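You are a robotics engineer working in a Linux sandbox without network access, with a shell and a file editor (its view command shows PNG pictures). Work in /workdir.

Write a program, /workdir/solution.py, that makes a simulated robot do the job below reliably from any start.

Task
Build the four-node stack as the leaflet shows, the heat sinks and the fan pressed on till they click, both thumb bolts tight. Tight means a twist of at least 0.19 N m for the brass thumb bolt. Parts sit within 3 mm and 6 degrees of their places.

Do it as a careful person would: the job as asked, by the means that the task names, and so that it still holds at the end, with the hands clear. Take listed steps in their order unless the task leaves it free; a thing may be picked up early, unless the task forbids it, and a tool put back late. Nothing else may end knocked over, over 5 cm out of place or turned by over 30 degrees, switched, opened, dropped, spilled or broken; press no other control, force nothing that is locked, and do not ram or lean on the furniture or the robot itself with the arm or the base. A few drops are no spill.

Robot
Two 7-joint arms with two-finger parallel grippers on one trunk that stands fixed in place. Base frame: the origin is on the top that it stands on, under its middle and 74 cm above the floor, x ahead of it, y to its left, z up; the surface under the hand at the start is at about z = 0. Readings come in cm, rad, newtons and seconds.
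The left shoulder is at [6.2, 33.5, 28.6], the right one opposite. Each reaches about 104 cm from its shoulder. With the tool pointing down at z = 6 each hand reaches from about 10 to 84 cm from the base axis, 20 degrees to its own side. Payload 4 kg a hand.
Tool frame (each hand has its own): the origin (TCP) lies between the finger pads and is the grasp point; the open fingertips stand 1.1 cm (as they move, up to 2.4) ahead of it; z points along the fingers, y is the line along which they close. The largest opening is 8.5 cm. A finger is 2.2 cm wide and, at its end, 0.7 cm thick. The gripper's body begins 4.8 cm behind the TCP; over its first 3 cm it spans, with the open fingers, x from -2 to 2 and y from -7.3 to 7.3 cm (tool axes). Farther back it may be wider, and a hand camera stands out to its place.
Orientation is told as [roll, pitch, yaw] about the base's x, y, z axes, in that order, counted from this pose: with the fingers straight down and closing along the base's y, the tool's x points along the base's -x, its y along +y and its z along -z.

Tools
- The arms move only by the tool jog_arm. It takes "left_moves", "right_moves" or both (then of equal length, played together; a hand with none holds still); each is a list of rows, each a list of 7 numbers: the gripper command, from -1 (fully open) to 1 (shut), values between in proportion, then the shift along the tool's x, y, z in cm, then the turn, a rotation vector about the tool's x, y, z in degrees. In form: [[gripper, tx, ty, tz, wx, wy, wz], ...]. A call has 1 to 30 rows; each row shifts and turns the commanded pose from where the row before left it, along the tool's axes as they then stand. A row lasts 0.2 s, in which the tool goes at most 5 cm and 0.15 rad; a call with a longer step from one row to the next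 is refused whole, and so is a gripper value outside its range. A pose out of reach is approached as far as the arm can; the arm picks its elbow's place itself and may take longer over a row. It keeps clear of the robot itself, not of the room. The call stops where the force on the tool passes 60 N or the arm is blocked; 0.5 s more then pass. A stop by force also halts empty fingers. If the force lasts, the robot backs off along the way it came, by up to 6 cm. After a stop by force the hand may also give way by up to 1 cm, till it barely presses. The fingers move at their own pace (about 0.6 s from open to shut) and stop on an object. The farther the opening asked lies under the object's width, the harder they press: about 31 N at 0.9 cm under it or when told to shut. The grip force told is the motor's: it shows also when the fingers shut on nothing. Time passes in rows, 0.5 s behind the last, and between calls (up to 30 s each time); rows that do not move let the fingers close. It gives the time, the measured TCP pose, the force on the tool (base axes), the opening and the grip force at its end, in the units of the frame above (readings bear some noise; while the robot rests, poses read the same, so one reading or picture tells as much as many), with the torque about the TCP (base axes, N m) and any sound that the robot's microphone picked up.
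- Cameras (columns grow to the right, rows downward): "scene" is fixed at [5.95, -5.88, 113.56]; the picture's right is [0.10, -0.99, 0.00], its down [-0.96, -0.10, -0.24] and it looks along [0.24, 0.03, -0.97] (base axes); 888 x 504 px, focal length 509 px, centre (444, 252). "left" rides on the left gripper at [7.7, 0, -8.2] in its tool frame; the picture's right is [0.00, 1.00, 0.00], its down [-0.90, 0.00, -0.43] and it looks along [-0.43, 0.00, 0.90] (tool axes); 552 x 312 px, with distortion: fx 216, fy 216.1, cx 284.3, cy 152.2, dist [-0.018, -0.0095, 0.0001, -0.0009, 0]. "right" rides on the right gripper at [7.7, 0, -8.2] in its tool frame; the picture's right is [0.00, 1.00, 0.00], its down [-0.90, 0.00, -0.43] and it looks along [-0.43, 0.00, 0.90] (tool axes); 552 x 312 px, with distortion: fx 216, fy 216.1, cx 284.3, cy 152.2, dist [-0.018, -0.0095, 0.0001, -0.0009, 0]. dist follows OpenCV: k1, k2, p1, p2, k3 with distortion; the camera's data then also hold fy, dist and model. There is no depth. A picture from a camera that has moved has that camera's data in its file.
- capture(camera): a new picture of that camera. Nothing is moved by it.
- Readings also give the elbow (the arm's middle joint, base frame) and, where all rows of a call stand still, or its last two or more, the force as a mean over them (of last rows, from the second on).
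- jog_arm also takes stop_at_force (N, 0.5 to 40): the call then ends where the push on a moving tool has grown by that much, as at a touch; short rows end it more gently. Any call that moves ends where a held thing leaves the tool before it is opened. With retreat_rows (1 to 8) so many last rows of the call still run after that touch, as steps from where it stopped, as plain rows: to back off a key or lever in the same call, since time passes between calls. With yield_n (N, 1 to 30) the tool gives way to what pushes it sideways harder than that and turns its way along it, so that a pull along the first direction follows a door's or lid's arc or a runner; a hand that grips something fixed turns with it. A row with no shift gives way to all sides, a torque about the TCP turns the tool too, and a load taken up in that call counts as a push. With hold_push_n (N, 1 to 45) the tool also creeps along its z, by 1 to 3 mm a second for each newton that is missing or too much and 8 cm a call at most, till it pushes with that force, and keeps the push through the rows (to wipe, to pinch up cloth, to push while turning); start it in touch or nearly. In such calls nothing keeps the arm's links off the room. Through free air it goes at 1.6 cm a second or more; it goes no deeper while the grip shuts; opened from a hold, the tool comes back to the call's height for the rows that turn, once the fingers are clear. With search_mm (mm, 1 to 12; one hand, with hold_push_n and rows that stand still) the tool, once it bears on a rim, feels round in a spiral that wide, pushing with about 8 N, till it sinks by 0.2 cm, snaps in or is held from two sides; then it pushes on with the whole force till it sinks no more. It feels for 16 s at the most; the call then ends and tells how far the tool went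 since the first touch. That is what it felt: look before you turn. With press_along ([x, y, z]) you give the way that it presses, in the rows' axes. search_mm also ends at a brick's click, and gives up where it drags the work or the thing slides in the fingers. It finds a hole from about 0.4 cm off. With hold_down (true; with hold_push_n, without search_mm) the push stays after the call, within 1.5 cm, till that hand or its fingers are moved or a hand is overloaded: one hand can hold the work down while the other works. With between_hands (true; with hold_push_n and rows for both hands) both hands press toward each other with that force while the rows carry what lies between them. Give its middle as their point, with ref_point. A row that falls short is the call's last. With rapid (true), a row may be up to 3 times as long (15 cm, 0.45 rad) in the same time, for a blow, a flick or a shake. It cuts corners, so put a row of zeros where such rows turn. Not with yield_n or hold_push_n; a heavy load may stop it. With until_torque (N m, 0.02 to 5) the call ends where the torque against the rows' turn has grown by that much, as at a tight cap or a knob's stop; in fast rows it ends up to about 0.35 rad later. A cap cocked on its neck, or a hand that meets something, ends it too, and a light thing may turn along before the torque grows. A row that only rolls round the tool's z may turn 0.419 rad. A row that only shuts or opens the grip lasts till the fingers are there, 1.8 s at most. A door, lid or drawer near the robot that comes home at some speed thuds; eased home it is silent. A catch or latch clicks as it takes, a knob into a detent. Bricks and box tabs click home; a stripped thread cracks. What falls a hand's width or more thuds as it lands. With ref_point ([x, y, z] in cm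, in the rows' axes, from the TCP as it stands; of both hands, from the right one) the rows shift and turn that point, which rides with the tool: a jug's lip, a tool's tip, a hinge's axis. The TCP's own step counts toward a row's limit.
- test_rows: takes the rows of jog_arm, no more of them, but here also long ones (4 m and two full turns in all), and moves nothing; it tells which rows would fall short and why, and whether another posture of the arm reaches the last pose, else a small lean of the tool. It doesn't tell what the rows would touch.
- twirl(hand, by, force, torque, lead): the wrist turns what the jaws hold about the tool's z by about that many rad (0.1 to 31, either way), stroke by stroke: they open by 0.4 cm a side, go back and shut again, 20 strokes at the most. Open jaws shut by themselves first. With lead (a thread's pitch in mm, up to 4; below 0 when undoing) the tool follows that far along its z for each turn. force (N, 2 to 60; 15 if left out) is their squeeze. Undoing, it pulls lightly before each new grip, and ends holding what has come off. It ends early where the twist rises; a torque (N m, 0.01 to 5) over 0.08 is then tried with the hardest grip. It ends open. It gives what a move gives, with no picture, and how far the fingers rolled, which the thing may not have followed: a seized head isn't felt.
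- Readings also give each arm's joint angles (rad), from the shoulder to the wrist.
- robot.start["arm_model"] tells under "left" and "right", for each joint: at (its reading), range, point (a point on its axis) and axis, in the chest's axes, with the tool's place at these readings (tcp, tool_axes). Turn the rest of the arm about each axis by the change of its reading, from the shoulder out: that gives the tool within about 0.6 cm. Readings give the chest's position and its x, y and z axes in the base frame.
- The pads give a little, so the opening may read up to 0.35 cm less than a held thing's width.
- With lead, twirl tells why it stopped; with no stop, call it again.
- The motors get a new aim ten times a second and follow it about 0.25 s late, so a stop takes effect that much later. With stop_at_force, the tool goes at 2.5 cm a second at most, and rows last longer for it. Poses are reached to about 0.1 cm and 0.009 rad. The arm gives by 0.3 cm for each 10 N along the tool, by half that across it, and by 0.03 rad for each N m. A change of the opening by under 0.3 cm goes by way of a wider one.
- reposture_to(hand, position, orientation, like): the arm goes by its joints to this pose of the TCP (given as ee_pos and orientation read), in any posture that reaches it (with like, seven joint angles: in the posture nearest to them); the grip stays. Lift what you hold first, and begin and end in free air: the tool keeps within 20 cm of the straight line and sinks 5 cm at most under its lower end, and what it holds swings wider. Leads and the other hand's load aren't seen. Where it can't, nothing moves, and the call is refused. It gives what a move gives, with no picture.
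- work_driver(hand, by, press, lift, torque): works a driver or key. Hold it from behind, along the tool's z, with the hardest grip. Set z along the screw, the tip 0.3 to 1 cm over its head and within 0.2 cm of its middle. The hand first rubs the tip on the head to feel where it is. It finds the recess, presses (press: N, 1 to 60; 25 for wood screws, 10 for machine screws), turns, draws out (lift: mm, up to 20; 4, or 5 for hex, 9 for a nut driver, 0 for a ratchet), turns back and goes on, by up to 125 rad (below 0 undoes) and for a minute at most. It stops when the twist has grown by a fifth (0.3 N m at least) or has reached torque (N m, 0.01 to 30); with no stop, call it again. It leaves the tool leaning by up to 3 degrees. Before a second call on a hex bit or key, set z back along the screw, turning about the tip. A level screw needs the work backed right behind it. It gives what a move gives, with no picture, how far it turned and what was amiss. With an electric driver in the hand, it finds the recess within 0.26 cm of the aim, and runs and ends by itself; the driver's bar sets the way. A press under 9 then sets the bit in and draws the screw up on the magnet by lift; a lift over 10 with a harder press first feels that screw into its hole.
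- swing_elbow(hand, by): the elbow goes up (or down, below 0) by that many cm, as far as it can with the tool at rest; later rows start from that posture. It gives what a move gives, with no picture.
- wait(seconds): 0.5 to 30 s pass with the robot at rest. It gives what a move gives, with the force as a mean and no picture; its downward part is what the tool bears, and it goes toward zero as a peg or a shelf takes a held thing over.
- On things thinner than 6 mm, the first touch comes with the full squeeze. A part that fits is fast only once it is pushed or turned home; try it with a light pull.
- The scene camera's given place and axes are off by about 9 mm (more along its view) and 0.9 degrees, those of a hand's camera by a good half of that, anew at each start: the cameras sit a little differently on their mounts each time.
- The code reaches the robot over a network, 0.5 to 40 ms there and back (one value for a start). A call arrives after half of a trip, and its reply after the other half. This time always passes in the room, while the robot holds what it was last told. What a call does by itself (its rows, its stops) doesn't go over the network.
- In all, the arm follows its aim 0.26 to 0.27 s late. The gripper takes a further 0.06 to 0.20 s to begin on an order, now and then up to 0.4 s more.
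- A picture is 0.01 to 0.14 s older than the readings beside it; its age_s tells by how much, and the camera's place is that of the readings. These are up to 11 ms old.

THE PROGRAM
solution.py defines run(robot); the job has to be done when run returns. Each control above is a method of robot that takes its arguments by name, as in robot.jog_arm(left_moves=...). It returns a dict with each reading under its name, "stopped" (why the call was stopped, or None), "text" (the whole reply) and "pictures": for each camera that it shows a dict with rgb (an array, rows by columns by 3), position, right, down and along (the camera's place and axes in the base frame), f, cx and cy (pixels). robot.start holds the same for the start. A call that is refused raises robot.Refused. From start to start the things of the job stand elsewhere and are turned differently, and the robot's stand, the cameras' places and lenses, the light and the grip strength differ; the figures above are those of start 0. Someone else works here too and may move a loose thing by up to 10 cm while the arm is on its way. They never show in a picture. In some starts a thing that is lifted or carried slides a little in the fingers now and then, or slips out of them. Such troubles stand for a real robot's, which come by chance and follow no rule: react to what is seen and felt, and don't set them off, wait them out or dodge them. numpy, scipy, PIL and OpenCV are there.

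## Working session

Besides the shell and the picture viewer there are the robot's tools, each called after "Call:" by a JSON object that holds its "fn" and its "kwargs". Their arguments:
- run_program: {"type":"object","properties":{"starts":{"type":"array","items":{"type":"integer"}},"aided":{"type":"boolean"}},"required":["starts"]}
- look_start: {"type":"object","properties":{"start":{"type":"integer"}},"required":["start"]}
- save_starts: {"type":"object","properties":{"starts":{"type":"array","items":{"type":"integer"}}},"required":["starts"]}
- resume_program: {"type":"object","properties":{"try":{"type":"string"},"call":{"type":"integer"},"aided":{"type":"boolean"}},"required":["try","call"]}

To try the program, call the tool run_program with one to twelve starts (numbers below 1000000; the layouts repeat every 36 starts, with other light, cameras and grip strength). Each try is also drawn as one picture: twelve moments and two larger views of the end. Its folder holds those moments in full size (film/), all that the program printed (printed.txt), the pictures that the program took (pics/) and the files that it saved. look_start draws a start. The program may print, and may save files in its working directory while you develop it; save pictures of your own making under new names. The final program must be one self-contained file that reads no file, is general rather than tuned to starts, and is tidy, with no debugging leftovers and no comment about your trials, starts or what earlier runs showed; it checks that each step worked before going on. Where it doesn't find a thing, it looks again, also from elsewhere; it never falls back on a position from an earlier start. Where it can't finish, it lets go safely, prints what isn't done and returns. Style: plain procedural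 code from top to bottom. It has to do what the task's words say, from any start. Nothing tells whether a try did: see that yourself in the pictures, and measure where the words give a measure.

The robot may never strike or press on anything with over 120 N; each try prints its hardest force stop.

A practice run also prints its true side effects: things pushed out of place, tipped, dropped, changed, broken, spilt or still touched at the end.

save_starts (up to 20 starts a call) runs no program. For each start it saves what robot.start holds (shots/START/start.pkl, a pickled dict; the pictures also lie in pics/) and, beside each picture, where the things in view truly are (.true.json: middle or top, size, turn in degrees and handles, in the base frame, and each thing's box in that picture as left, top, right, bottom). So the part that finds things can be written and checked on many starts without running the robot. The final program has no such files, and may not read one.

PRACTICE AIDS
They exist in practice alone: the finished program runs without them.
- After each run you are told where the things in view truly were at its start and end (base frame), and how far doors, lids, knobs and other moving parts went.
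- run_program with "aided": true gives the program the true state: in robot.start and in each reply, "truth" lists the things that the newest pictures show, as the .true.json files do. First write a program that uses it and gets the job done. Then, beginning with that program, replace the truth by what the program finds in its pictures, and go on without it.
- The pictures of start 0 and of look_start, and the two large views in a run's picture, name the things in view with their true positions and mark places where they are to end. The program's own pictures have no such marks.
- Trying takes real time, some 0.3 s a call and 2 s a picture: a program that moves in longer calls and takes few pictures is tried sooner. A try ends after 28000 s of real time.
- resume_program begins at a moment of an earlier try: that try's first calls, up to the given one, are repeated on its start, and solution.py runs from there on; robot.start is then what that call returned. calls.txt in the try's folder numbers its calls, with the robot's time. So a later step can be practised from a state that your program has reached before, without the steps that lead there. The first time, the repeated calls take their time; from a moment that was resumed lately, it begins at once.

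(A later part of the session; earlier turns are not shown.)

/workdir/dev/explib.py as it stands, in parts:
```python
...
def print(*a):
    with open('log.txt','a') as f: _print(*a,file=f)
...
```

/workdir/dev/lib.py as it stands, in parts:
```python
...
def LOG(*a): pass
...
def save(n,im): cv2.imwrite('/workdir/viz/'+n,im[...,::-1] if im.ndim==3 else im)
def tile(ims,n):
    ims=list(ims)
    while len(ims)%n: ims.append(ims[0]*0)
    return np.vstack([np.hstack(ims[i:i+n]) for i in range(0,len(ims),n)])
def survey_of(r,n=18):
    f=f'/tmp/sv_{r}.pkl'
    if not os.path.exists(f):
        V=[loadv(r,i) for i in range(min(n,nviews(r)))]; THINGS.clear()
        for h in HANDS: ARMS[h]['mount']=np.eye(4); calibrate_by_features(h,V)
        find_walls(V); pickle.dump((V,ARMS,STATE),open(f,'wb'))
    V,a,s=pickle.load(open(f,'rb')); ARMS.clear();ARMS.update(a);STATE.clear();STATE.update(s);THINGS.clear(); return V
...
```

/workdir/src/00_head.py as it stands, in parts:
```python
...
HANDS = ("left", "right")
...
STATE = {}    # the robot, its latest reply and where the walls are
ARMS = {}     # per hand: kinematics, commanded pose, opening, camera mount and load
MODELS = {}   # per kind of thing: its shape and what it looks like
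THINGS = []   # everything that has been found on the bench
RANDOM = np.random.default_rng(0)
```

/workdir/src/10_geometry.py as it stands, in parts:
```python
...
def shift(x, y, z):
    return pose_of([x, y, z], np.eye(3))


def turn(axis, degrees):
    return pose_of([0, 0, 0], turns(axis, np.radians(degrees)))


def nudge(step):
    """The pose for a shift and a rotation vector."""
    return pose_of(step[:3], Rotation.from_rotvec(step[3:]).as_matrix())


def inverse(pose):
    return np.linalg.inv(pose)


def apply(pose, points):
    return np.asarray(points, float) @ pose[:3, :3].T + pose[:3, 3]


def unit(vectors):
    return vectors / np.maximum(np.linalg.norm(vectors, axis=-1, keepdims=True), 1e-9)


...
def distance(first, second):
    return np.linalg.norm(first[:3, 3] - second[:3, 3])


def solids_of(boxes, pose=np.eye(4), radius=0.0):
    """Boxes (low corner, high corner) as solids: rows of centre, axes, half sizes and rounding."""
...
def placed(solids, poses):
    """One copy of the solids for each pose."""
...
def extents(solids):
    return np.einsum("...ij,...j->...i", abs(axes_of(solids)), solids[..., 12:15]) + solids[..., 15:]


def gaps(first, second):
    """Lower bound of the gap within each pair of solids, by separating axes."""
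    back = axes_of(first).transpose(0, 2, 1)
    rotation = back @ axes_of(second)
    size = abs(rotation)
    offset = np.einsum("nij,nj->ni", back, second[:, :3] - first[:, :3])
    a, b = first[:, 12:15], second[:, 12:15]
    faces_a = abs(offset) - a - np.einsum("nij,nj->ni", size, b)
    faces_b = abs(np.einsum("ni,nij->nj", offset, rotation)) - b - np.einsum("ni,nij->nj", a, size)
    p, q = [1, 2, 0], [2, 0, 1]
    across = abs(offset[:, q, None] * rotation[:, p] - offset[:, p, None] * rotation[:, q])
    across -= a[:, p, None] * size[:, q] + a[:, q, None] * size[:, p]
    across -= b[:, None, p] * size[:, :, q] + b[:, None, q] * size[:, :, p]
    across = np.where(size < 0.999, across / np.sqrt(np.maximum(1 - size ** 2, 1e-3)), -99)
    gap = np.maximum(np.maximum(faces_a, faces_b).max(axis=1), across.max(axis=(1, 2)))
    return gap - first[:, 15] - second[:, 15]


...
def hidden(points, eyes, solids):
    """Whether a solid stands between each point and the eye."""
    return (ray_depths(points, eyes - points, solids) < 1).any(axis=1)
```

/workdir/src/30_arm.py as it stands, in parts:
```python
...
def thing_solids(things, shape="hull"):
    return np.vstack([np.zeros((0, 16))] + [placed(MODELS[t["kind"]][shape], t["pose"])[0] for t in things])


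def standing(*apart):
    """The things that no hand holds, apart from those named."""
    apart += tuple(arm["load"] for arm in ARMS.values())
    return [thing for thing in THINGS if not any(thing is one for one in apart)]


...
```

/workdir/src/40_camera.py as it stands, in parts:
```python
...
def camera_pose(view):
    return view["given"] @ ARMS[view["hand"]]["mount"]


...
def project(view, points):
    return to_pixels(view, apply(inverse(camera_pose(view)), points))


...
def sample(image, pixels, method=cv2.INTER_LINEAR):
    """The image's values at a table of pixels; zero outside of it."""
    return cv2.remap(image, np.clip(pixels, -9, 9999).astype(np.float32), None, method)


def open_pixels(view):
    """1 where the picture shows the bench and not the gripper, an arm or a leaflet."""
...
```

View /workdir/viz/a.jpg

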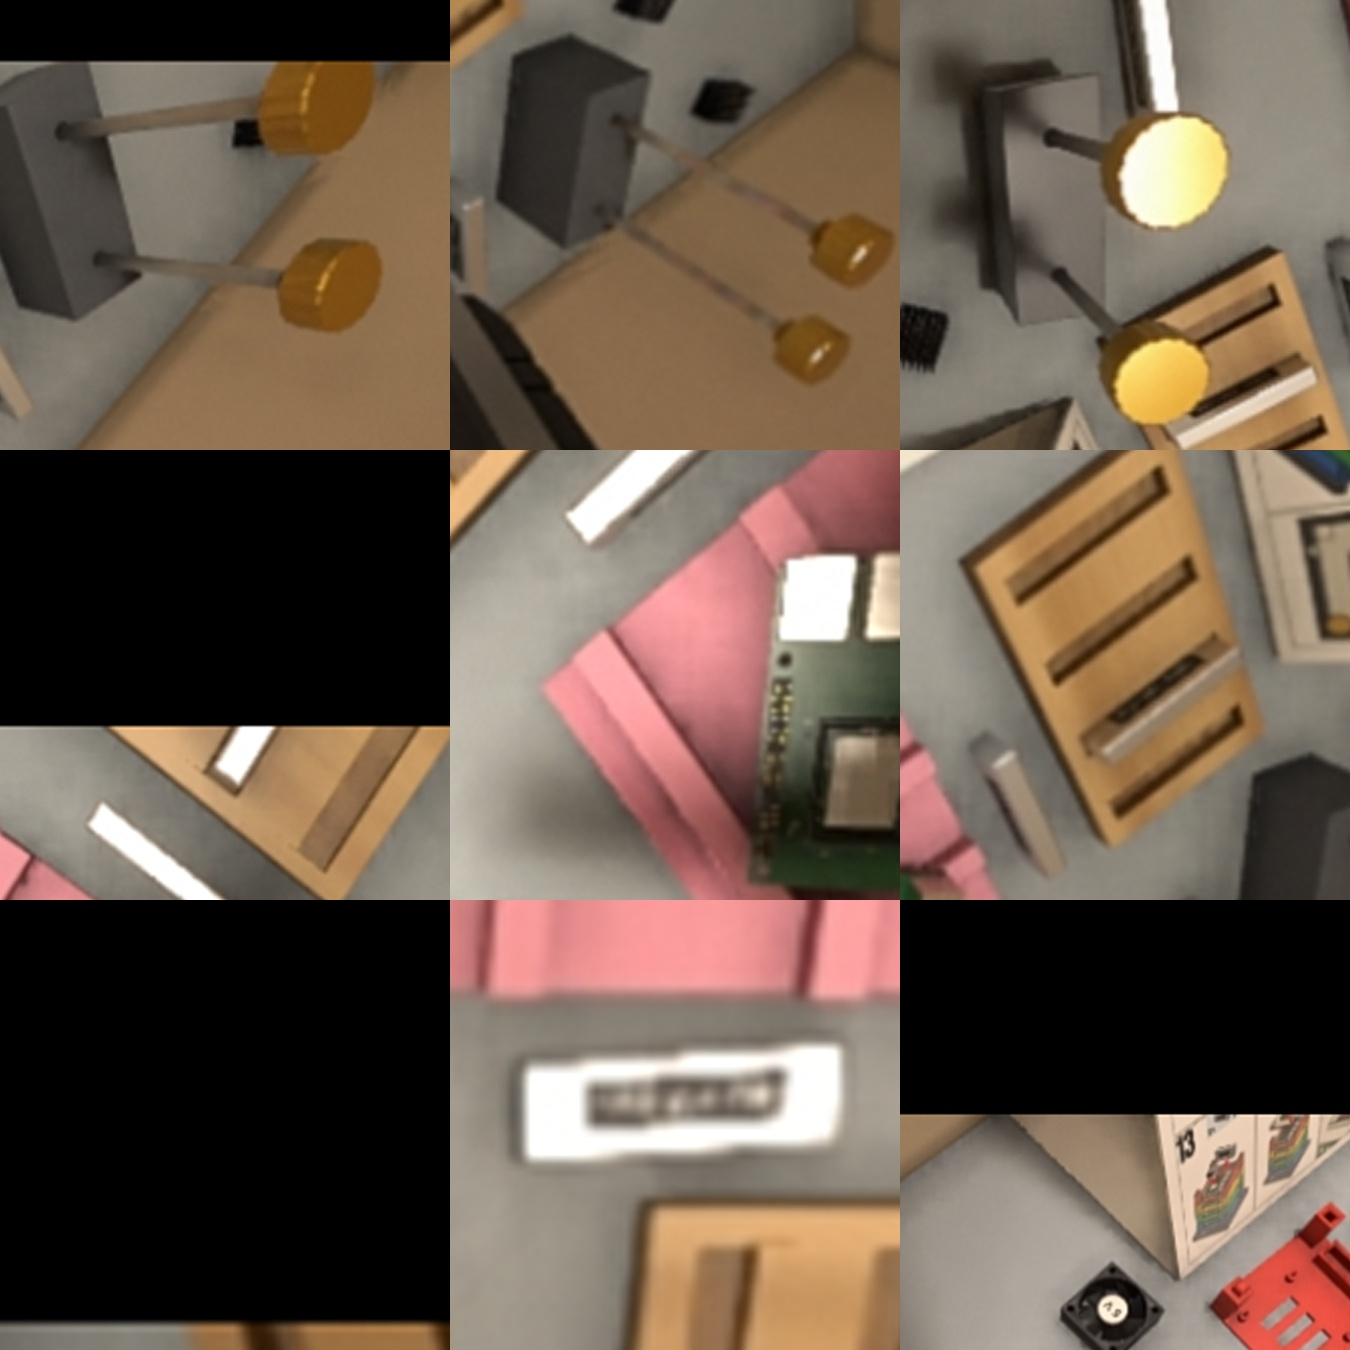

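```bash
cd /workdir && cat > src/20_models.py <<'EOF'


# ---------------------------------------------------------------- what the things look like

# Per paint: hue and its tolerance in degrees, least and most saturation.
HUES = {"blue": (220, 25, 0.25, 1.2), "green": (125, 45, 0.2, 1.2), "yellow": (48, 11, 0.38, 1.2),
        "red": (3, 14, 0.5, 1.2), "pink": (350, 18, 0.2, 0.62), "wood": (34, 11, 0.3, 0.8),
        "brass": (40, 13, 0.58, 1.2)}
PAINTS = (*HUES, "black", "white", "grey", "print", "metal", "label", "air")
DECKS = ("blue deck", "green deck", "yellow deck", "red deck")
BOLT_HOLES = ((-5.25, 4.45), (5.25, -4.45))
BASE_HEIGHT, DECK_HEIGHT, BOLT_LENGTH = 1.4, 2.8, 15.0
P = dict(mat_w=22, mat_l=16, mat_t=0.4, r1=3.4, r2=9.4, r_w=1.2, rack_l=16, rack_w=9, rack_h=1.3, slot_l=7.4, slot_w=1.5, hl=9, hw=3.6, hh=4, kr=1.2, kh=1.4, rr=.2, lw=42, lh=29.7)  #DEV


def block(x, y, length, width, bottom, top, paint="air"):
    return [[x - length / 2, y - width / 2, bottom, x + length / 2, y + width / 2, top, PAINTS.index(paint)]]


def carve(blocks):
    """The boxes that remain when each block of air is cut out of the blocks listed before it."""
    boxes = []
    for new in np.array(blocks, float):
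        if PAINTS[int(new[6])] != "air":
            boxes.append(new)
            continue
        whole, boxes = boxes, []
        for box in whole:
            if (np.minimum(box[3:6], new[3:6]) - np.maximum(box[:3], new[:3]) < 1e-6).any():
                boxes.append(box)
                continue
            for side in range(6):
                if (new[side] - box[side]) * (1 if side < 3 else -1) > 1e-6:
                    boxes.append(box.copy())
                    boxes[-1][(side + 3) % 6] = box[side] = new[side]
    return np.array(boxes)


def paint_at(boxes, points):
    """The paint of the last box that holds each point; -1 outside of all."""
    inside = ((points[:, None] > boxes[:, :3]) & (points[:, None] < boxes[:, 3:6])).all(axis=2)
    return np.where(inside.any(axis=1), boxes[::-1, 6][inside[:, ::-1].argmax(axis=1)], -1)


def spaced(low, high, spacing):
    count = max(round((high - low) / spacing), 1)
    return low + (np.arange(count) + 0.49) * (high - low) / count


def box_edges(boxes, spacing):
    """Points and directions on the outer edges of the boxes and on the borders between their paints."""
    edges = []
    for box in boxes:
        for along, a, b in ((0, 1, 2), (1, 2, 0), (2, 0, 1)):
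            places = spaced(box[along], box[along + 3], spacing)
            for side_a, side_b in ((a, b), (a + 3, b), (a, b + 3), (a + 3, b + 3)):
                points = np.zeros((len(places), 7))
                points[:, along], points[:, a], points[:, b], points[:, 3 + along] = places, box[side_a], box[side_b], 1
                around = np.array([paint_at(boxes, points[:, :3] + 0.02 * (i * np.eye(3)[a] + j * np.eye(3)[b]))
                                   for i in (-1, 1) for j in (-1, 1)])
                filled = (around >= 0).sum(axis=0)
                mixed = ((around >= 0) & (around != around.max(axis=0))).any(axis=0)
                edges.append(points[((filled == 1) | (mixed & (filled < 4))) & (box[along + 3] - box[along] > 0.45)])
    return np.vstack(edges)


def box_faces(boxes, spacing):
    """Points just outside the faces of the boxes, each with its paint."""
    faces = []
    for box in boxes[boxes[:, 6] <= PAINTS.index("print")]:
        for side in range(6):
            lines = [spaced(box[k], box[k + 3], spacing) for k in range(3)]
            lines[side % 3] = [box[side] + (0.02 if side > 2 else -0.02)]
            points = np.array(np.meshgrid(*lines, box[6])).reshape(4, -1).T
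            if np.delete(box[3:6] - box[:3], side % 3).min() > 0.35:
                faces.append(points[paint_at(boxes, points[:, :3]) < 0])
    return np.vstack(faces)


def ring(x, y, z, radius):
    angles = spaced(0, 2 * np.pi, min(0.3 / radius, 0.8))
    return np.array([[x + radius * np.cos(a), y + radius * np.sin(a), z, -np.sin(a), np.cos(a), 0, 0] for a in angles])


def outline(radius, bottom, top):
    """The two sides of an upright cylinder, which depend on where it is seen from."""
    return np.array([[0, 0, z, 0, 0, 1, side] for z in spaced(bottom, top, 0.35) for side in (-radius, radius)])


def add_model(kind, blocks, period, curves=(), square=True):
    """Registers a kind of thing; it looks the same every `period` degrees about its upright axis."""
    boxes = carve(blocks)
    bounds = np.r_[boxes[:, :3].min(axis=0), boxes[:, 3:6].max(axis=0)]
    spacing = 0.12 * np.sqrt((bounds[3:5] - bounds[:2]).max())
    edges = list(curves) + [box_edges(boxes, spacing)] * square
    MODELS[kind] = {"solids": solids_of(boxes), "hull": solids_of([bounds]), "period": period,
                    "edges": RANDOM.permutation(np.vstack(edges)),
                    "faces": RANDOM.permutation(box_faces(boxes, 2 * spacing))}


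def corner_posts(height, paint):
    posts = [block(side * x, y, 1.5, 1.5, 0.3, height, paint) for x, y in BOLT_HOLES for side in (-1, 1)]
    return sum(posts + [block(x, y, 1.0, 1.0, 0.3, height) for x, y in BOLT_HOLES], [])


def corner_pins(height, paint):
    return block(-5.25, -4.45, 0.8, 0.8, height, height + 0.6, paint) + block(5.25, 4.45, 0.5, 0.5, height, height + 0.6, paint)


def build_part_models():
    add_model("base", block(0, 0, 14, 12.8, 0, BASE_HEIGHT, "grey") + corner_pins(BASE_HEIGHT, "grey"), 360,
              [ring(x, y, BASE_HEIGHT, 0.33) for x, y in BOLT_HOLES])
    for kind in DECKS:
        paint = kind.split()[0]
        blocks = block(0, 0, 12, 10.4, 0, 0.3, paint) + corner_posts(DECK_HEIGHT, paint) + corner_pins(DECK_HEIGHT, paint)
        blocks += block(0, 3.9, 7.8, 1.8, 0.3, 1.2, paint) + block(0, 3.9, 7.15, 1.25, 0.3, 1.2)
        add_model(kind, sum((block(x, -1.7, 0.8, 3.2, 0, 0.3) for x in (-2.4, -0.8, 0.8)), blocks), 360)
    blocks = block(0, 0, 8.5, 5.6, 0, 0.16, "green") + block(-0.95, 2.4, 4.9, 0.5, 0.16, 0.4, "label")
    blocks += block(-1.2, 0, 3.34, 2.74, 0.16, 0.58, "label") + block(-1.2, 0, 2.92, 2.32, 0.16, 0.58)
    for part in ((-1.2, 0, 2.4, 1.8, 0.16, 0.34), (3.4, -1.82, 1.9, 1.46, 0.16, 1.66), (3.4, -0.03, 1.9, 1.45, 0.16, 1.66),
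                 (3.4, 1.86, 1.9, 1.58, 0.16, 1.51), (-2.8, -2.45, 0.78, 0.63, 0.16, 0.42), (-1.2, -2.45, 0.78, 0.63, 0.16, 0.42)):
        blocks += block(*part, "metal")
    add_model("board", blocks, 360, [ring(x, y, 0.16, 0.17) for x in (-3.85, 1.95) for y in (-2.4, 2.4)])
    add_model("drive", block(0, 0, 7, 1.1, 0, 2.2, "grey") + block(0, 0, 4.4, 1.1, 0.6, 1.62, "label"), 180)
    add_model("heat sink", block(0, 0, 2.8, 2.2, 0, 1.3, "black"), 180)
    blocks = block(0, 0, 12, 10.4, 0, 0.3, "white") + corner_posts(1.0, "white") + block(0, 0, 5.68, 5.68, 0.3, 1.1, "white")
    add_model("roof", blocks + block(0, 0, 5.15, 5.15, 0.3, 1.1) + block(0, 0, 4.2, 4.2, 0, 0.3), 360)
    add_model("fan", block(0, 0, 5, 5, 0, 2, "black"), 90, [ring(0, 0, 2, 0.97)])
    add_model("bolt", block(0, 0, 0.25, 0.25, 0, BOLT_LENGTH - P['kh'], "metal")
              + block(0, 0, 1.65, 1.65, BOLT_LENGTH - P['kh'], BOLT_LENGTH, "brass"), 30,
              [ring(0, 0, BOLT_LENGTH, P['kr']), ring(0, 0, BOLT_LENGTH - P['kh'], P['kr']),
               outline(P['kr'], BOLT_LENGTH - P['kh'], BOLT_LENGTH), outline(P['rr'], 0, BOLT_LENGTH - 2)], square=False)
    for kind, y, z in (("base", -5.7, BASE_HEIGHT + 0.02), ("roof", -4.25, 0.32)):
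        word = [[x, y, z, PAINTS.index("print")] for x in np.linspace(-1.6, 1.6, 12)]
        MODELS[kind]["faces"] = np.vstack([word, MODELS[kind]["faces"]])
    label = np.linalg.norm(MODELS["fan"]["faces"][:, :3] - [0, 0, 2], axis=1) < 0.95
    MODELS["fan"]["faces"][label, 3] = PAINTS.index("white")


def build_fixture_models():
    ridges = [block(0, y, P['mat_l'], P['r_w'], P['mat_t'], 1.6, "pink") for y in (-P['r2'], -P['r1'], P['r1'], P['r2'])]
    add_model("mat", sum(ridges, block(0, 0, P['mat_l'], P['mat_w'], 0, P['mat_t'], "pink")), 180)
    slots = [block(0, y, P['slot_l'], P['slot_w'], 0.5, P['rack_h']) for y in (-6, -2, 2, 6)]
    add_model("rack", sum(slots, block(0, 0, P['rack_w'], P['rack_l'], 0, P['rack_h'], "wood")), 180)
    add_model("holder", block(0, 0, P['hl'], P['hw'], 0, P['hh'], "grey"), 180)
    add_model("leaflet", block(0.1, 0, 0.2, P['lw'], 0, P['lh'], "print"), 360)
EOF
cat > src/50_find.py <<'EOF'


# ---------------------------------------------------------------- fitting a model to pictures

RESTING = np.array([0.3, 0.3, 1e-4, 1e-5, 1e-5, 0.06])   # how far a pose may be off: flat on a support
LOOSE = np.array([0.3, 0.3, 0.3, 0.1, 0.1, 0.08])        # and tilted or raised in any way


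def paint_maps(view):
    """Per pixel, how well it suits each paint up to "print", from 0 to 255."""
    if "paints" not in view:
        smooth = cv2.GaussianBlur(view["rgb"].astype(np.float32) + 4, (0, 0), 0.8)
        hue, saturation, value = cv2.split(cv2.cvtColor(smooth, cv2.COLOR_RGB2HSV))
        maps = [np.minimum(2 - 1.5 * abs((hue - middle + 180) % 360 - 180) / tolerance,
                           0.5 + 8 * np.minimum(saturation - least, most - saturation))
                for middle, tolerance, least, most in HUES.values()]
        around = cv2.blur(cv2.dilate(cv2.medianBlur(view["rgb"].max(axis=2), 31), np.ones((41, 41))), (41, 41)) + 4.0
        busy = cv2.GaussianBlur(abs(cv2.Laplacian(value, cv2.CV_32F)), (0, 0), 1.2)
        maps += [2.2 - 4 * value / around, np.minimum(4 * value / around - 2.6, 3.5 - 8 * saturation),
                 np.minimum(4 - 10 * saturation, 8 * value / around - 1), busy / 6]
        view["paints"] = [(255 * np.clip(one, 0, 1)).astype(np.uint8) for one in maps]
    return view["paints"]


def in_sight(view, points, solids):
    """Whether the picture shows each point."""
    eye = camera_pose(view)[:3, 3]
    seen = sample(open_pixels(view), project(view, points)[None], cv2.INTER_NEAREST)[0] > 0
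    size = extents(solids)
    between = ((solids[:, :3] + size > np.minimum(points.min(axis=0), eye))
               & (solids[:, :3] - size < np.maximum(points.max(axis=0), eye))).all(axis=1)
    seen[seen] = ~hidden(points[seen], eye, solids[between])
    return seen


def edge_marks(view, kind, pose, screens, reach, most):
    """Searches a picture across a model's edges, `reach` pixels to each side.

    Gives per edge point its place, the pixels it moves across the edge per cm, and the offsets
    and strengths of the clearest changes of colour there.
    """
    edges = MODELS[kind]["edges"][:most]
    points, directions = apply(pose, edges[:, :3]), edges[:, 3:6] @ pose[:3, :3].T
    sideways = np.cross(directions, unit(points - camera_pose(view)[:3, 3]))
    points += edges[:, 6:] * unit(sideways)
    seen = in_sight(view, points, np.vstack([placed(MODELS[kind]["solids"], pose)[0], screens]))
    seen &= np.linalg.norm(sideways, axis=1) > 0.25
    if not seen.any():
        return np.zeros((0, 16))
    points, directions = points[seen], directions[seen]
    pixels = project(view, points)
    rates = (project(view, points[:, None] + 0.01 * np.eye(3)) - pixels[:, None]) / 0.01
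    along = unit(np.einsum("ni,nij->nj", directions, rates))
    across = along[:, ::-1] * [1, -1]
    offsets = np.arange(-reach - 1, reach + 1.1, 0.5)
    lines = pixels[:, None] + across[:, None] * offsets[:, None]
    image = view["rgb"].astype(np.float32)
    colours = sum(sample(image, lines + side * along[:, None]) for side in (-1.2, 0, 1.2)) / 3
    slopes = np.linalg.norm(colours[:, 3:] - colours[:, :-3], axis=2)
    slopes *= sample(open_pixels(view), lines[:, 2:-1], cv2.INTER_NEAREST)
    strengths = slopes / (slopes + 8 + 0.1 * colours[:, 2:-1].mean(axis=2))
    strengths *= np.sqrt(slopes / (cv2.dilate(slopes, np.ones((1, 11))) + 1e-3))
    before, at, after = slopes[:, :-2], slopes[:, 1:-1], slopes[:, 2:]
    strengths = strengths[:, 1:-1] * ((at > before) & (at >= after))
    places = offsets[2:-3] + 0.25 + np.clip(0.25 * (after - before) / np.maximum(2 * at - before - after, 1e-3), -1, 1)
    best = np.argsort(-strengths, axis=1)[:, :5]
    return np.c_[points, np.einsum("nij,nj->ni", rates, across), np.take_along_axis(places, best, 1),
                 np.take_along_axis(strengths, best, 1)]


def mark_rates(marks, frame):
    """How many pixels each edge point moves for a shift and a turn in the axes of a frame."""
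    pulls = marks[:, 3:6] @ frame[:3, :3]
    return np.c_[pulls, np.cross(apply(inverse(frame), marks[:, :3]), pulls)]


def mark_votes(marks, moves, width):
    return marks[:, 11:] * np.exp(-0.5 * ((marks[:, 6:11] - moves[..., None]) / width) ** 2)


def settle(marks, rates, steps, spread, widths):
    """Draws each trial step toward the marks near it, and gives the one that then fits best."""
    for width in widths:
        votes = mark_votes(marks, steps @ rates.T, width)
        votes /= (votes.sum(axis=2, keepdims=True) + 0.4) * (3 * width) ** 2
        normal = (rates.T * votes.sum(axis=2)[:, None]) @ rates + np.diag(spread ** -2.0)
        steps = np.linalg.solve(normal, ((votes * marks[:, 6:11]).sum(axis=2) @ rates)[..., None])[..., 0]
    return steps[np.argmax(mark_votes(marks, steps @ rates.T, widths[-1]).max(axis=2).sum(axis=1))]


def middle(kind, pose):
    return apply(pose, MODELS[kind]["hull"][-1, :3])


def paint_match(kind, pose, views, screens):
    """How well the model's faces have their paints in the pictures, from 0 to 1."""
    faces = MODELS[kind]["faces"][:250]
    points, paints = apply(pose, faces[:, :3]), faces[:, 3].astype(int)
    solids = np.vstack([placed(MODELS[kind]["solids"], pose)[0], screens])
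    sums, counts = np.zeros(len(PAINTS)), np.zeros(len(PAINTS))
    for view in views:
        seen, pixels = in_sight(view, points, solids), project(view, points)
        for paint in np.unique(paints[seen]):
            values = sample(paint_maps(view)[paint], pixels[None, seen & (paints == paint)]) / 255
            sums[paint] += values.sum()
            counts[paint] += values.size
    return np.mean(sums[counts > 0] / counts[counts > 0]) if counts.any() else 0.0


def fit(kind, pose, views, screens, spread=RESTING, frame=None, rounds=(30, 1)):
    """Refines a pose until the model's edges lie on those of the pictures; gives it with a score from 0 to 1.

    `spread` tells how far off it may be, as a shift and a turn in the axes of `frame`.
    """
    frame = shift(*middle(kind, pose)) if frame is None else frame
    support = 0.0
    for trials in rounds:
        reach, most, widths = (10, 900 // max(len(views), 1), (2, 1.5, 1.2, 1, 0.8, 0.8)) if trials > 1 else (4, 600, (0.9, 0.7, 0.6))
        marks = np.vstack([np.zeros((0, 16))] + [edge_marks(view, kind, pose, screens, reach, most) for view in views])
        if len(marks) < 15:
            return pose, 0.0
        rates = mark_rates(marks, frame)
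        steps = RANDOM.normal(0, spread, (trials, 6)) * np.linspace(0, 1.4, trials)[:, None]
        step = settle(marks, rates, steps, spread, widths)
        pose = frame @ nudge(step) @ inverse(frame) @ pose
        support = mark_votes(marks, rates @ step, 0.7).max(axis=1).sum() / (len(marks) + 10)
    return pose, support * (0.2 + 0.8 * paint_match(kind, pose, views, screens))


def nearest_views(views, point, count=5):
    """The closest pictures that show a point."""
    showing = [view for view in views if sample(open_pixels(view), project(view, [[point]]), cv2.INTER_NEAREST)[0, 0]]
    return sorted(showing, key=lambda view: np.linalg.norm(camera_pose(view)[:3, 3] - point))[:count]


def calibrate_by_parts(things, views):
    """Refines both cameras' mounts together with the places of parts that lie flat on the bench."""
    for widths in ((2.5, 2, 1.5, 1, 1), (1, 0.8, 0.6, 0.6)):
        marks, rates = [], []
        for i, thing in enumerate(things):
            screens = thing_solids(standing(thing), "solids")
            for view in nearest_views(views, thing["pose"][:3, 3], 12):
                marks.append(edge_marks(view, thing["kind"], thing["pose"], screens, 6, 400))
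                rates.append(np.zeros((len(marks[-1]), 2 + len(things), 6)))
                rates[-1][:, HANDS.index(view["hand"])] = -mark_rates(marks[-1], camera_pose(view))
                rates[-1][:, 2 + i] = mark_rates(marks[-1], thing["pose"])
        spread = np.r_[np.tile([0.3, 0.3, 0.6, 0.01, 0.01, 0.01], 2), np.tile(RESTING, len(things))]
        steps = settle(np.vstack(marks), np.vstack(rates).reshape(-1, len(spread)), 0 * spread[None], spread, widths)
        steps = steps.reshape(-1, 6)
        for hand, step in zip(HANDS, steps):
            ARMS[hand]["mount"] = ARMS[hand]["mount"] @ nudge(step)
        for thing, step in zip(things, steps[2:]):
            thing["pose"] = thing["pose"] @ nudge(step)
        LOG("mount change", *[np.r_[s[:3], np.degrees(s[3:])] for s in steps[:2]])  #DEV


# ---------------------------------------------------------------- searching the bench

CELL = np.array([0.25, 0.25, 0.4])
BEARINGS = 8


def evidence(views, low, high):
    """Sweeps level planes through a box and averages what the pictures show at each cell.

    The maps hold, per level, the edges of each bearing followed by the paints.
    """
    xs, ys, zs = [np.arange(a, b + 0.01, step) for a, b, step in zip(low, high, CELL)]
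    angles = 2 * np.pi * np.arange(BEARINGS) / BEARINGS
    sums = np.zeros((len(zs), len(xs), len(ys), 3 + PAINTS.index("print")), np.float32)
    weights = np.full((len(zs), len(xs), len(ys), 1), 0.05, np.float32)
    for view in views:
        eye = camera_pose(view)[:3, 3]
        image = cv2.GaussianBlur(np.sqrt(view["rgb"].astype(np.float32) + 10), (0, 0), 28 / max(eye[2] - low[2], 10))
        paints = np.dstack(paint_maps(view))
        for level, z in enumerate(zs):
            points = np.stack(np.meshgrid(xs, ys, z, indexing="ij"), axis=-1)[:, :, 0]
            pixels = project(view, points)
            sight = points - eye
            weight = cv2.erode(sample(open_pixels(view), pixels, cv2.INTER_NEAREST), np.ones((3, 3)))
            weight = (weight * 900 * max(eye[2] - z, 0) / np.einsum("ijk,ijk->ij", sight, sight) ** 1.5).astype(np.float32)
            plane = sample(image, pixels)
            dx, dy = cv2.Sobel(plane, cv2.CV_32F, 0, 1), cv2.Sobel(plane, cv2.CV_32F, 1, 0)
            xx, yy, xy = [cv2.transform(product, np.ones((1, 3))) for product in (dx * dx, dy * dy, dx * dy)]
            scale = 255 * weight / (xx + yy + 5 * np.sqrt(xx + yy) + 1e-3)
            sums[level, :, :, :2] += np.dstack([(yy - xx) * scale, -2 * xy * scale])
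            sums[level, :, :, 2:] += sample(paints, pixels, cv2.INTER_NEAREST) * weight[..., None]
            weights[level] += weight[..., None]
    maps = np.moveaxis(sums / weights, 3, 0)
    edges = [np.cos(angle) * maps[0] + np.sin(angle) * maps[1] for angle in angles]
    return {"low": np.array(low, float), "maps": np.array(edges + list(maps[2:]), np.int16)}


def template(kind, rest):
    """A resting model's level edges and faces that show from above: points, bearings, paints and weights."""
    model = MODELS[kind]
    edges, faces = model["edges"][:500], model["faces"][:300]
    points = apply(rest, np.vstack([edges[:, :3], faces[:, :3]]))
    directions, solids = edges[:, 3:6] @ rest[:3, :3].T, placed(model["solids"], rest)[0]
    shown = np.mean([~hidden(points, points + [12 * np.cos(a), 12 * np.sin(a), 30], solids) for a in range(6)], axis=0)
    level = (abs(directions[:, 2]) < 0.92) & (edges[:, 6] == 0)
    chosen = np.flatnonzero(level & (shown[:len(edges)] > 0.3) & (points[:len(edges), 2] < 5))[:int(9 * np.sqrt(len(edges)) / 2)]
    rows = [np.c_[points[chosen], np.arctan2(directions[chosen, 1], directions[chosen, 0]), 0 * chosen - 1,
                  shown[chosen] / shown[chosen].sum()]]
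    paints = np.unique(faces[:, 3])
    for paint in paints:
        mine = np.flatnonzero((faces[:, 3] == paint) & (shown[len(edges):] > 0.6) & (points[len(edges):, 2] < 5))[:24]
        rows += [np.r_[points[len(edges) + i], 0, paint, 0.4 / len(paints) / len(mine)] for i in mine]
    return np.vstack(rows)


def proposals(kind, field, rests, yaws, count, rises=1):
    """The poses of a model that suit the evidence best, over resting poses, yaws, places and `rises` levels."""
    maps, found = field["maps"], []
    levels, rows, columns = maps.shape[1:]
    for rest in rests:
        marks = template(kind, rest)
        margin = int(np.linalg.norm(marks[:, :2], axis=1).max() / CELL[0]) + 2
        for yaw in yaws:
            cells = np.round((apply(turn(2, yaw), marks[:, :3]) - [0, 0, field["low"][2]]) / CELL).astype(int)
            bearings = np.round((marks[:, 3] + np.radians(yaw)) / np.pi * BEARINGS) % BEARINGS
            channels = np.where(marks[:, 4] < 0, bearings, BEARINGS + marks[:, 4]).astype(int)
            total = np.zeros((rises, rows + 2 * margin, columns + 2 * margin), np.float32)
            for (i, j, k), channel, weight in zip(cells.tolist(), channels, marks[:, 5].astype(np.float32)):
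                if 0 <= k < levels:
                    layers = maps[channel, k:k + rises]
                    total[:len(layers), margin - i:margin - i + rows, margin - j:margin - j + columns] += weight * layers
            best = total.max(axis=0)
            peaks = np.argwhere((best == cv2.dilate(best, np.ones((7, 7)))) & (best > 0.5 * best.max()))
            for i, j in peaks[np.argsort(-best[tuple(peaks.T)])[:count]]:
                place = np.array([i - margin, j - margin, total[:, i, j].argmax()]) * CELL + [*field["low"][:2], 0]
                found.append((best[i, j], shift(*place) @ turn(2, yaw) @ rest))
    poses = []
    for _, pose in sorted(found, key=lambda entry: -entry[0]):
        if all(distance(pose, kept) > 1.2 or np.trace(pose[:3, :3].T @ kept[:3, :3]) < 2.85 for kept in poses):
            poses.append(pose)
            if len(poses) == count:
                break
    return poses
EOF
cat >> dev/lib.py <<'EOF'
def yaw_of(p): return np.degrees(np.arctan2(p[1,0],p[0,0]))
def desc(p): return f"[{p[0,3]:.2f} {p[1,3]:.2f} {p[2,3]:.2f}] yaw {yaw_of(p):.1f} tilt {np.degrees(np.arccos(np.clip(p[2,2],-1,1))):.1f}"
def overlay(v,things,z=2,crop=None):
    im=cv2.resize(v['rgb'],None,fx=z,fy=z,interpolation=cv2.INTER_CUBIC); S=thing_solids(things,'solids')
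    for t in things:
        if 'edges' not in MODELS[t['kind']]: continue
        e=MODELS[t['kind']]['edges'];p=apply(t['pose'],e[:,:3]);p+=e[:,6:]*unit(np.cross(e[:,3:6]@t['pose'][:3,:3].T,p-camera_pose(v)[:3,3]))
        for q in (project(v,p[in_sight(v,p,S)])+.5)*z-.5: cv2.circle(im,(int(q[0]*16),int(q[1]*16)),10 if z<3 else 16,(255,0,255) if 'red' not in t['kind'] and t['kind']!='mat' else (0,255,255),-1,cv2.LINE_AA,4)
    if crop is not None:
        c=project(v,np.array(crop[0],float))*z;r=crop[1]; im=cv2.warpAffine(im,np.float32([[1,0,int(r-c[0])],[0,1,int(r-c[1])]]),(2*r,2*r))
    return im
EOF
cat > /tmp/t.py <<'EOF'
exec(open('/workdir/dev/lib.py').read())
t=time.time();build_part_models();build_fixture_models();print(time.time()-t,{k:(len(m['solids']),len(m['edges']),len(m['faces'])) for k,m in MODELS.items()})
V=survey_of('9_0');s=STATE['side wall']
t=time.time();F=evidence(V,[-6,s,0],[STATE['back wall'],s+95,2.8]);print(time.time()-t,F['maps'].shape)
pickle.dump(F,open('/tmp/F.pkl','wb'))
for k,n in (('base',3),('blue deck',2),('roof',3),('fan',2),('drive',6),('heat sink',9),('mat',2),('rack',2)):
    t=time.time();m=MODELS[k];R=np.linalg.norm(m['hull'][0,12:14])
    Ps=proposals(k,F,[np.eye(4)],spaced(0,m['period'],np.degrees(.5/R)),n);print(k,time.time()-t)
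    for p in Ps:
        t=time.time();q,sc=fit(k,p,nearest_views(V,p[:3,3]),np.zeros((0,16)));print('   ',desc(p),'->',desc(q),round(sc,2),round(time.time()-t,2))
EOF
python /tmp/t.py
```

```text
0.23270392417907715 {'base': (3, 288, 590), 'blue deck': (24, 582, 509), 'green deck': (24, 582, 509), 'yellow deck': (24, 582, 509), 'red deck': (24, 582, 509), 'board': (12, 608, 155), 'drive': (2, 196, 122), 'heat sink': (1, 124, 142), 'roof': (18, 478, 450), 'fan': (1, 200, 306), 'bolt': (2, 132, 149), 'mat': (5, 520, 748), 'rack': (8, 367, 501), 'holder': (1, 184, 324), 'leaflet': (1, 368, 1026)}Traceback (most recent call last):
  File "/tmp/t.py", line 4, in <module>
    t=time.time();F=evidence(V,[-6,s,0],[STATE['back wall'],s+95,2.8]);print(time.time()-t,F['maps'].shape)
                    ~~~~~~~~^^^^^^^^^^^^^^^^^^^^^^^^^^^^^^^^^^^^^^^^^^
  File "/workdir/src/50_find.py", line 181, in evidence
    weight = (weight * 900 * max(eye[2] - z, 0) / np.einsum("ijk,ijk->ij", sight, sight) ** 1.5).astype(np.float32)
              ~~~~~~~^~~~~
OverflowError: Python integer 900 out of bounds for uint8
```

```bash
cd /workdir && sed -i 's/(weight \* 900 \* max/(weight * 900.0 * max/' src/50_find.py && python /tmp/t.py | tail -n +2
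```

```text
3.002748966217041 (19, 8, 324, 381)
base 1.0480375289916992
    [25.50 -1.00 0.00] yaw -4.6 tilt 0.0 -> [25.52 -1.04 -0.00] yaw -4.5 tilt 0.0 0.56 0.04
    [25.50 -0.75 0.00] yaw 176.9 tilt 0.0 -> [25.52 -1.04 -0.00] yaw 175.5 tilt 0.0 0.39 0.03
    [27.75 12.50 0.00] yaw 80.1 tilt 0.0 -> [27.66 12.24 0.00] yaw 85.2 tilt 0.0 0.22 0.03
blue deck 0.9716386795043945
    [41.50 30.00 0.00] yaw -88.2 tilt 0.0 -> [41.55 30.06 -0.00] yaw -88.2 tilt 0.0 0.55 0.04
    [41.50 30.00 0.00] yaw 91.8 tilt 0.0 -> [41.56 30.06 -0.00] yaw 91.8 tilt 0.0 0.39 0.04
roof 1.0619564056396484
    [44.00 1.00 0.00] yaw -95.4 tilt 0.0 -> [43.93 1.02 -0.00] yaw -94.5 tilt 0.0 0.5 0.04
    [44.00 1.00 0.00] yaw 84.6 tilt 0.0 -> [43.93 1.03 -0.00] yaw 85.5 tilt 0.0 0.3 0.04
    [42.75 1.00 0.00] yaw 88.2 tilt 0.0 -> [43.88 1.02 -0.00] yaw 85.2 tilt 0.0 0.28 0.04
fan 0.08087706565856934
    [55.50 25.75 0.00] yaw 4.0 tilt 0.0 -> [55.66 25.70 -0.00] yaw 3.4 tilt 0.0 0.59 0.04
    [55.50 25.75 0.00] yaw 85.8 tilt 0.0 -> [55.66 25.70 -0.00] yaw 93.3 tilt 0.0 0.6 0.04
drive 0.16762399673461914
    [40.75 -19.75 0.00] yaw 94.0 tilt 0.0 -> [40.59 -19.59 -0.00] yaw 90.7 tilt 0.0 0.41 0.03
    [34.00 11.75 0.00] yaw 69.5 tilt 0.0 -> [34.06 11.83 -0.00] yaw 70.9 tilt 0.0 0.42 0.03
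    [58.25 42.50 0.00] yaw 12.2 tilt 0.0 -> [58.51 42.19 0.00] yaw 11.9 tilt 0.0 0.22 0.03
    [54.75 43.75 0.00] yaw 94.0 tilt 0.0 -> [55.07 43.61 -0.00] yaw 92.8 tilt 0.0 0.33 0.03
    [54.50 45.25 0.00] yaw 94.0 tilt 0.0 -> [55.04 45.26 -0.00] yaw 91.5 tilt 0.0 0.33 0.03
    [46.00 -35.25 0.00] yaw 77.6 tilt 0.0 -> [46.05 -35.28 -0.00] yaw 78.3 tilt 0.0 0.35 0.03
heat sink 0.07221484184265137
    [11.25 -26.75 0.00] yaw 89.8 tilt 0.0 -> [11.06 -26.85 -0.00] yaw 85.7 tilt 0.0 0.44 0.02
    [60.00 -28.75 0.00] yaw 40.7 tilt 0.0 -> [59.87 -28.65 -0.00] yaw 44.3 tilt 0.0 0.47 0.02
    [63.50 -39.50 0.00] yaw 138.9 tilt 0.0 -> [63.62 -39.75 -0.00] yaw 139.2 tilt 0.0 0.34 0.02
    [68.50 -29.00 0.00] yaw 89.8 tilt 0.0 -> [68.46 -29.09 -0.00] yaw 93.5 tilt 0.0 0.22 0.02
    [11.25 -27.00 0.00] yaw 171.7 tilt 0.0 -> [11.46 -26.61 -0.00] yaw 172.9 tilt 0.0 0.26 0.02
    [54.25 26.75 0.00] yaw 89.8 tilt 0.0 -> [54.24 26.77 0.00] yaw 91.8 tilt 0.0 0.32 0.03
    [23.00 -36.25 0.00] yaw 122.6 tilt 0.0 -> [22.88 -36.14 0.00] yaw 119.2 tilt 0.0 0.2 0.03
    [55.00 24.25 0.00] yaw 171.7 tilt 0.0 -> [54.72 24.25 0.00] yaw 177.2 tilt 0.0 0.3 0.02
    [59.50 -28.75 0.00] yaw 138.9 tilt 0.0 -> [59.86 -29.01 -0.00] yaw 137.9 tilt 0.0 0.27 0.02
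mat 0.8500766754150391
    [30.25 -23.50 0.00] yaw 178.9 tilt 0.0 -> [30.22 -23.43 -0.00] yaw -179.9 tilt 0.0 0.26 0.04
    [30.25 -23.50 0.00] yaw 1.0 tilt 0.0 -> [30.22 -23.47 -0.00] yaw 0.2 tilt 0.0 0.26 0.03
rack 0.5287950038909912
    [47.75 -16.50 0.00] yaw 4.6 tilt 0.0 -> [47.65 -16.56 -0.00] yaw 2.8 tilt 0.0 0.35 0.04
    [47.50 -16.50 0.00] yaw 178.4 tilt 0.0 -> [47.66 -16.57 -0.00] yaw -177.3 tilt 0.0 0.36 0.04
```

```bash
cd /workdir && cat > /tmp/t.py <<'EOF'
exec(open('/workdir/dev/lib.py').read())
LOG=print
build_part_models();build_fixture_models();N=np.zeros((0,16));D=[]
for r in ('9_0','9_2','9_19'):
    V=survey_of(r);s=STATE['side wall']
    F=evidence(V,[-6,s,0],[STATE['back wall'],s+95,2.8])
    def best(k,Ps,spread=RESTING,n=5): 
        q,sc=max((fit(k,p,nearest_views(V,middle(k,p),n),N,spread,rounds=(30,30,1)) for p in Ps),key=lambda e:e[1]);print(k,desc(q),round(sc,2));THINGS.append({'kind':k,'pose':q})
    for k in ('base',*DECKS,'roof','fan','mat','rack'):
        m=MODELS[k];R=np.linalg.norm(m['hull'][0,12:14])
        best(k,proposals(k,F,[np.eye(4)],spaced(0,m['period'],np.degrees(.5/R)),3))
        if k=='fan': calibrate_by_parts(THINGS,V)
    F2=evidence(V,[44,s,0],[62,s+22,5]);best('holder',proposals('holder',F2,[np.eye(4)],spaced(0,180,5),6))
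    F2=evidence(V,[44,s,12],[62,s+22,19])
    m=MODELS['bolt'];e=m['edges'];
    h=THINGS[-1]['pose']
    for sd in(-1,1): best('bolt',[h@shift(sd*x,0,z) for x in (2,2.5,3) for z in (0,.7,1.4,2.1)],np.array([.5,.5,.5,.02,.02,1e-5]),8)
    best('leaflet',[shift(STATE['back wall']-20,s+y,.3)@turn(1,28) for y in np.arange(38,48,1.)],np.array([.5,.5,.2,1e-4,.04,.01]),18)
    D.append((V,{h:ARMS[h]['mount'] for h in HANDS},list(THINGS)))
pickle.dump(D,open('/tmp/D.pkl','wb'))
V,M,T=D[0]
for h in HANDS: ARMS[h]['mount']=M[h]
save('a.jpg',tile([overlay(V[i],T,2)[:,100:950] for i in (0,6,8,9)],2))
EOF
python /tmp/t.py
```

```text
base [25.52 -1.04 -0.00] yaw -4.5 tilt 0.0 0.56
blue deck [41.55 30.05 -0.00] yaw -88.2 tilt 0.0 0.55
green deck [16.31 16.57 -0.00] yaw -101.0 tilt 0.0 0.54
yellow deck [26.49 31.41 -0.00] yaw -90.2 tilt 0.0 0.51
red deck [45.66 14.58 -0.00] yaw 178.5 tilt 0.0 0.58
roof [43.93 1.02 -0.00] yaw -94.5 tilt 0.0 0.5
fan [55.66 25.70 -0.00] yaw 93.4 tilt 0.0 0.59
mount change [ 0.04  0.01 -0.05  0.02 -0.    0.01] [-0.02  0.03 -0.12 -0.07  0.04 -0.07]
mount change [-0.01 -0.01  0.02 -0.02  0.   -0.  ] [ 0.    0.    0.01  0.01  0.01 -0.  ]
mat [30.21 -23.43 -0.00] yaw 0.2 tilt 0.0 0.29
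rack [47.66 -16.54 -0.00] yaw -177.2 tilt 0.0 0.37
holder [52.33 -32.09 0.00] yaw 70.3 tilt 0.0 0.35
bolt [51.36 -34.54 0.03] yaw 70.3 tilt 0.2 0.31
bolt [53.13 -29.54 0.06] yaw 70.3 tilt 1.3 0.34
leaflet [54.48 -0.94 0.60] yaw -0.1 tilt 29.9 0.59
base [20.89 -45.02 -0.00] yaw -104.0 tilt 0.0 0.54
blue deck [34.51 -12.24 -0.00] yaw -89.9 tilt 0.0 0.49
green deck [23.63 -28.70 -0.00] yaw -88.5 tilt 0.0 0.46
yellow deck [7.20 -13.31 -0.00] yaw -27.8 tilt 0.0 0.43
red deck [38.01 -30.46 -0.00] yaw -89.5 tilt 0.0 0.52
roof [40.10 -46.22 -0.00] yaw -92.5 tilt 0.0 0.33
fan [49.16 -13.54 -0.00] yaw 20.1 tilt 0.0 0.47
mount change [-0.01  0.01 -0.04 -0.   -0.    0.02] [ 0.09  0.03 -0.1  -0.07 -0.02  0.1 ]
mount change [ 0.01  0.01  0.02  0.02  0.   -0.01] [-0.05 -0.02 -0.01 -0.02  0.03 -0.03]
mat [24.81 -69.17 -0.00] yaw 2.0 tilt 0.0 0.19
rack [41.08 -62.10 0.00] yaw 4.6 tilt 0.0 0.25
holder [52.12 -74.82 0.00] yaw 98.3 tilt 0.0 0.36
bolt [52.56 -77.28 0.04] yaw 98.3 tilt 0.7 0.36
bolt [51.56 -72.24 0.04] yaw 98.3 tilt 1.4 0.33
leaflet [48.16 -45.35 0.97] yaw 0.2 tilt 30.3 0.52
base [20.41 -45.00 -0.00] yaw -73.1 tilt 0.0 0.57
blue deck [31.10 -12.39 -0.00] yaw -87.2 tilt 0.0 0.55
green deck [21.81 -28.41 -0.00] yaw -91.7 tilt 0.0 0.52
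yellow deck [2.20 -15.72 0.00] yaw -5.0 tilt 0.0 0.46
red deck [42.40 -26.66 -0.00] yaw -91.2 tilt 0.0 0.55
roof [38.62 -42.81 -0.00] yaw -63.2 tilt 0.0 0.37
fan [45.44 -15.33 -0.00] yaw -4.7 tilt 0.0 0.54
mount change [ 0.01 -0.05 -0.02 -0.14 -0.01 -0.01] [ 0.03  0.1  -0.04  0.09  0.   -0.  ]
mount change [-0.   -0.03  0.02 -0.02  0.01 -0.01] [ 0.    0.02 -0.02  0.03 -0.02 -0.01]
mat [17.07 -68.02 -0.00] yaw 164.6 tilt 0.0 0.31
rack [41.19 -61.39 0.00] yaw 0.2 tilt 0.0 0.28
holder [49.18 -76.53 0.00] yaw 92.0 tilt 0.0 0.39
bolt [49.23 -79.06 -0.04] yaw 92.0 tilt 0.3 0.34
bolt [49.16 -73.93 -0.00] yaw 92.0 tilt 0.5 0.34
leaflet [49.68 -47.03 0.63] yaw 1.1 tilt 29.7 0.58
```

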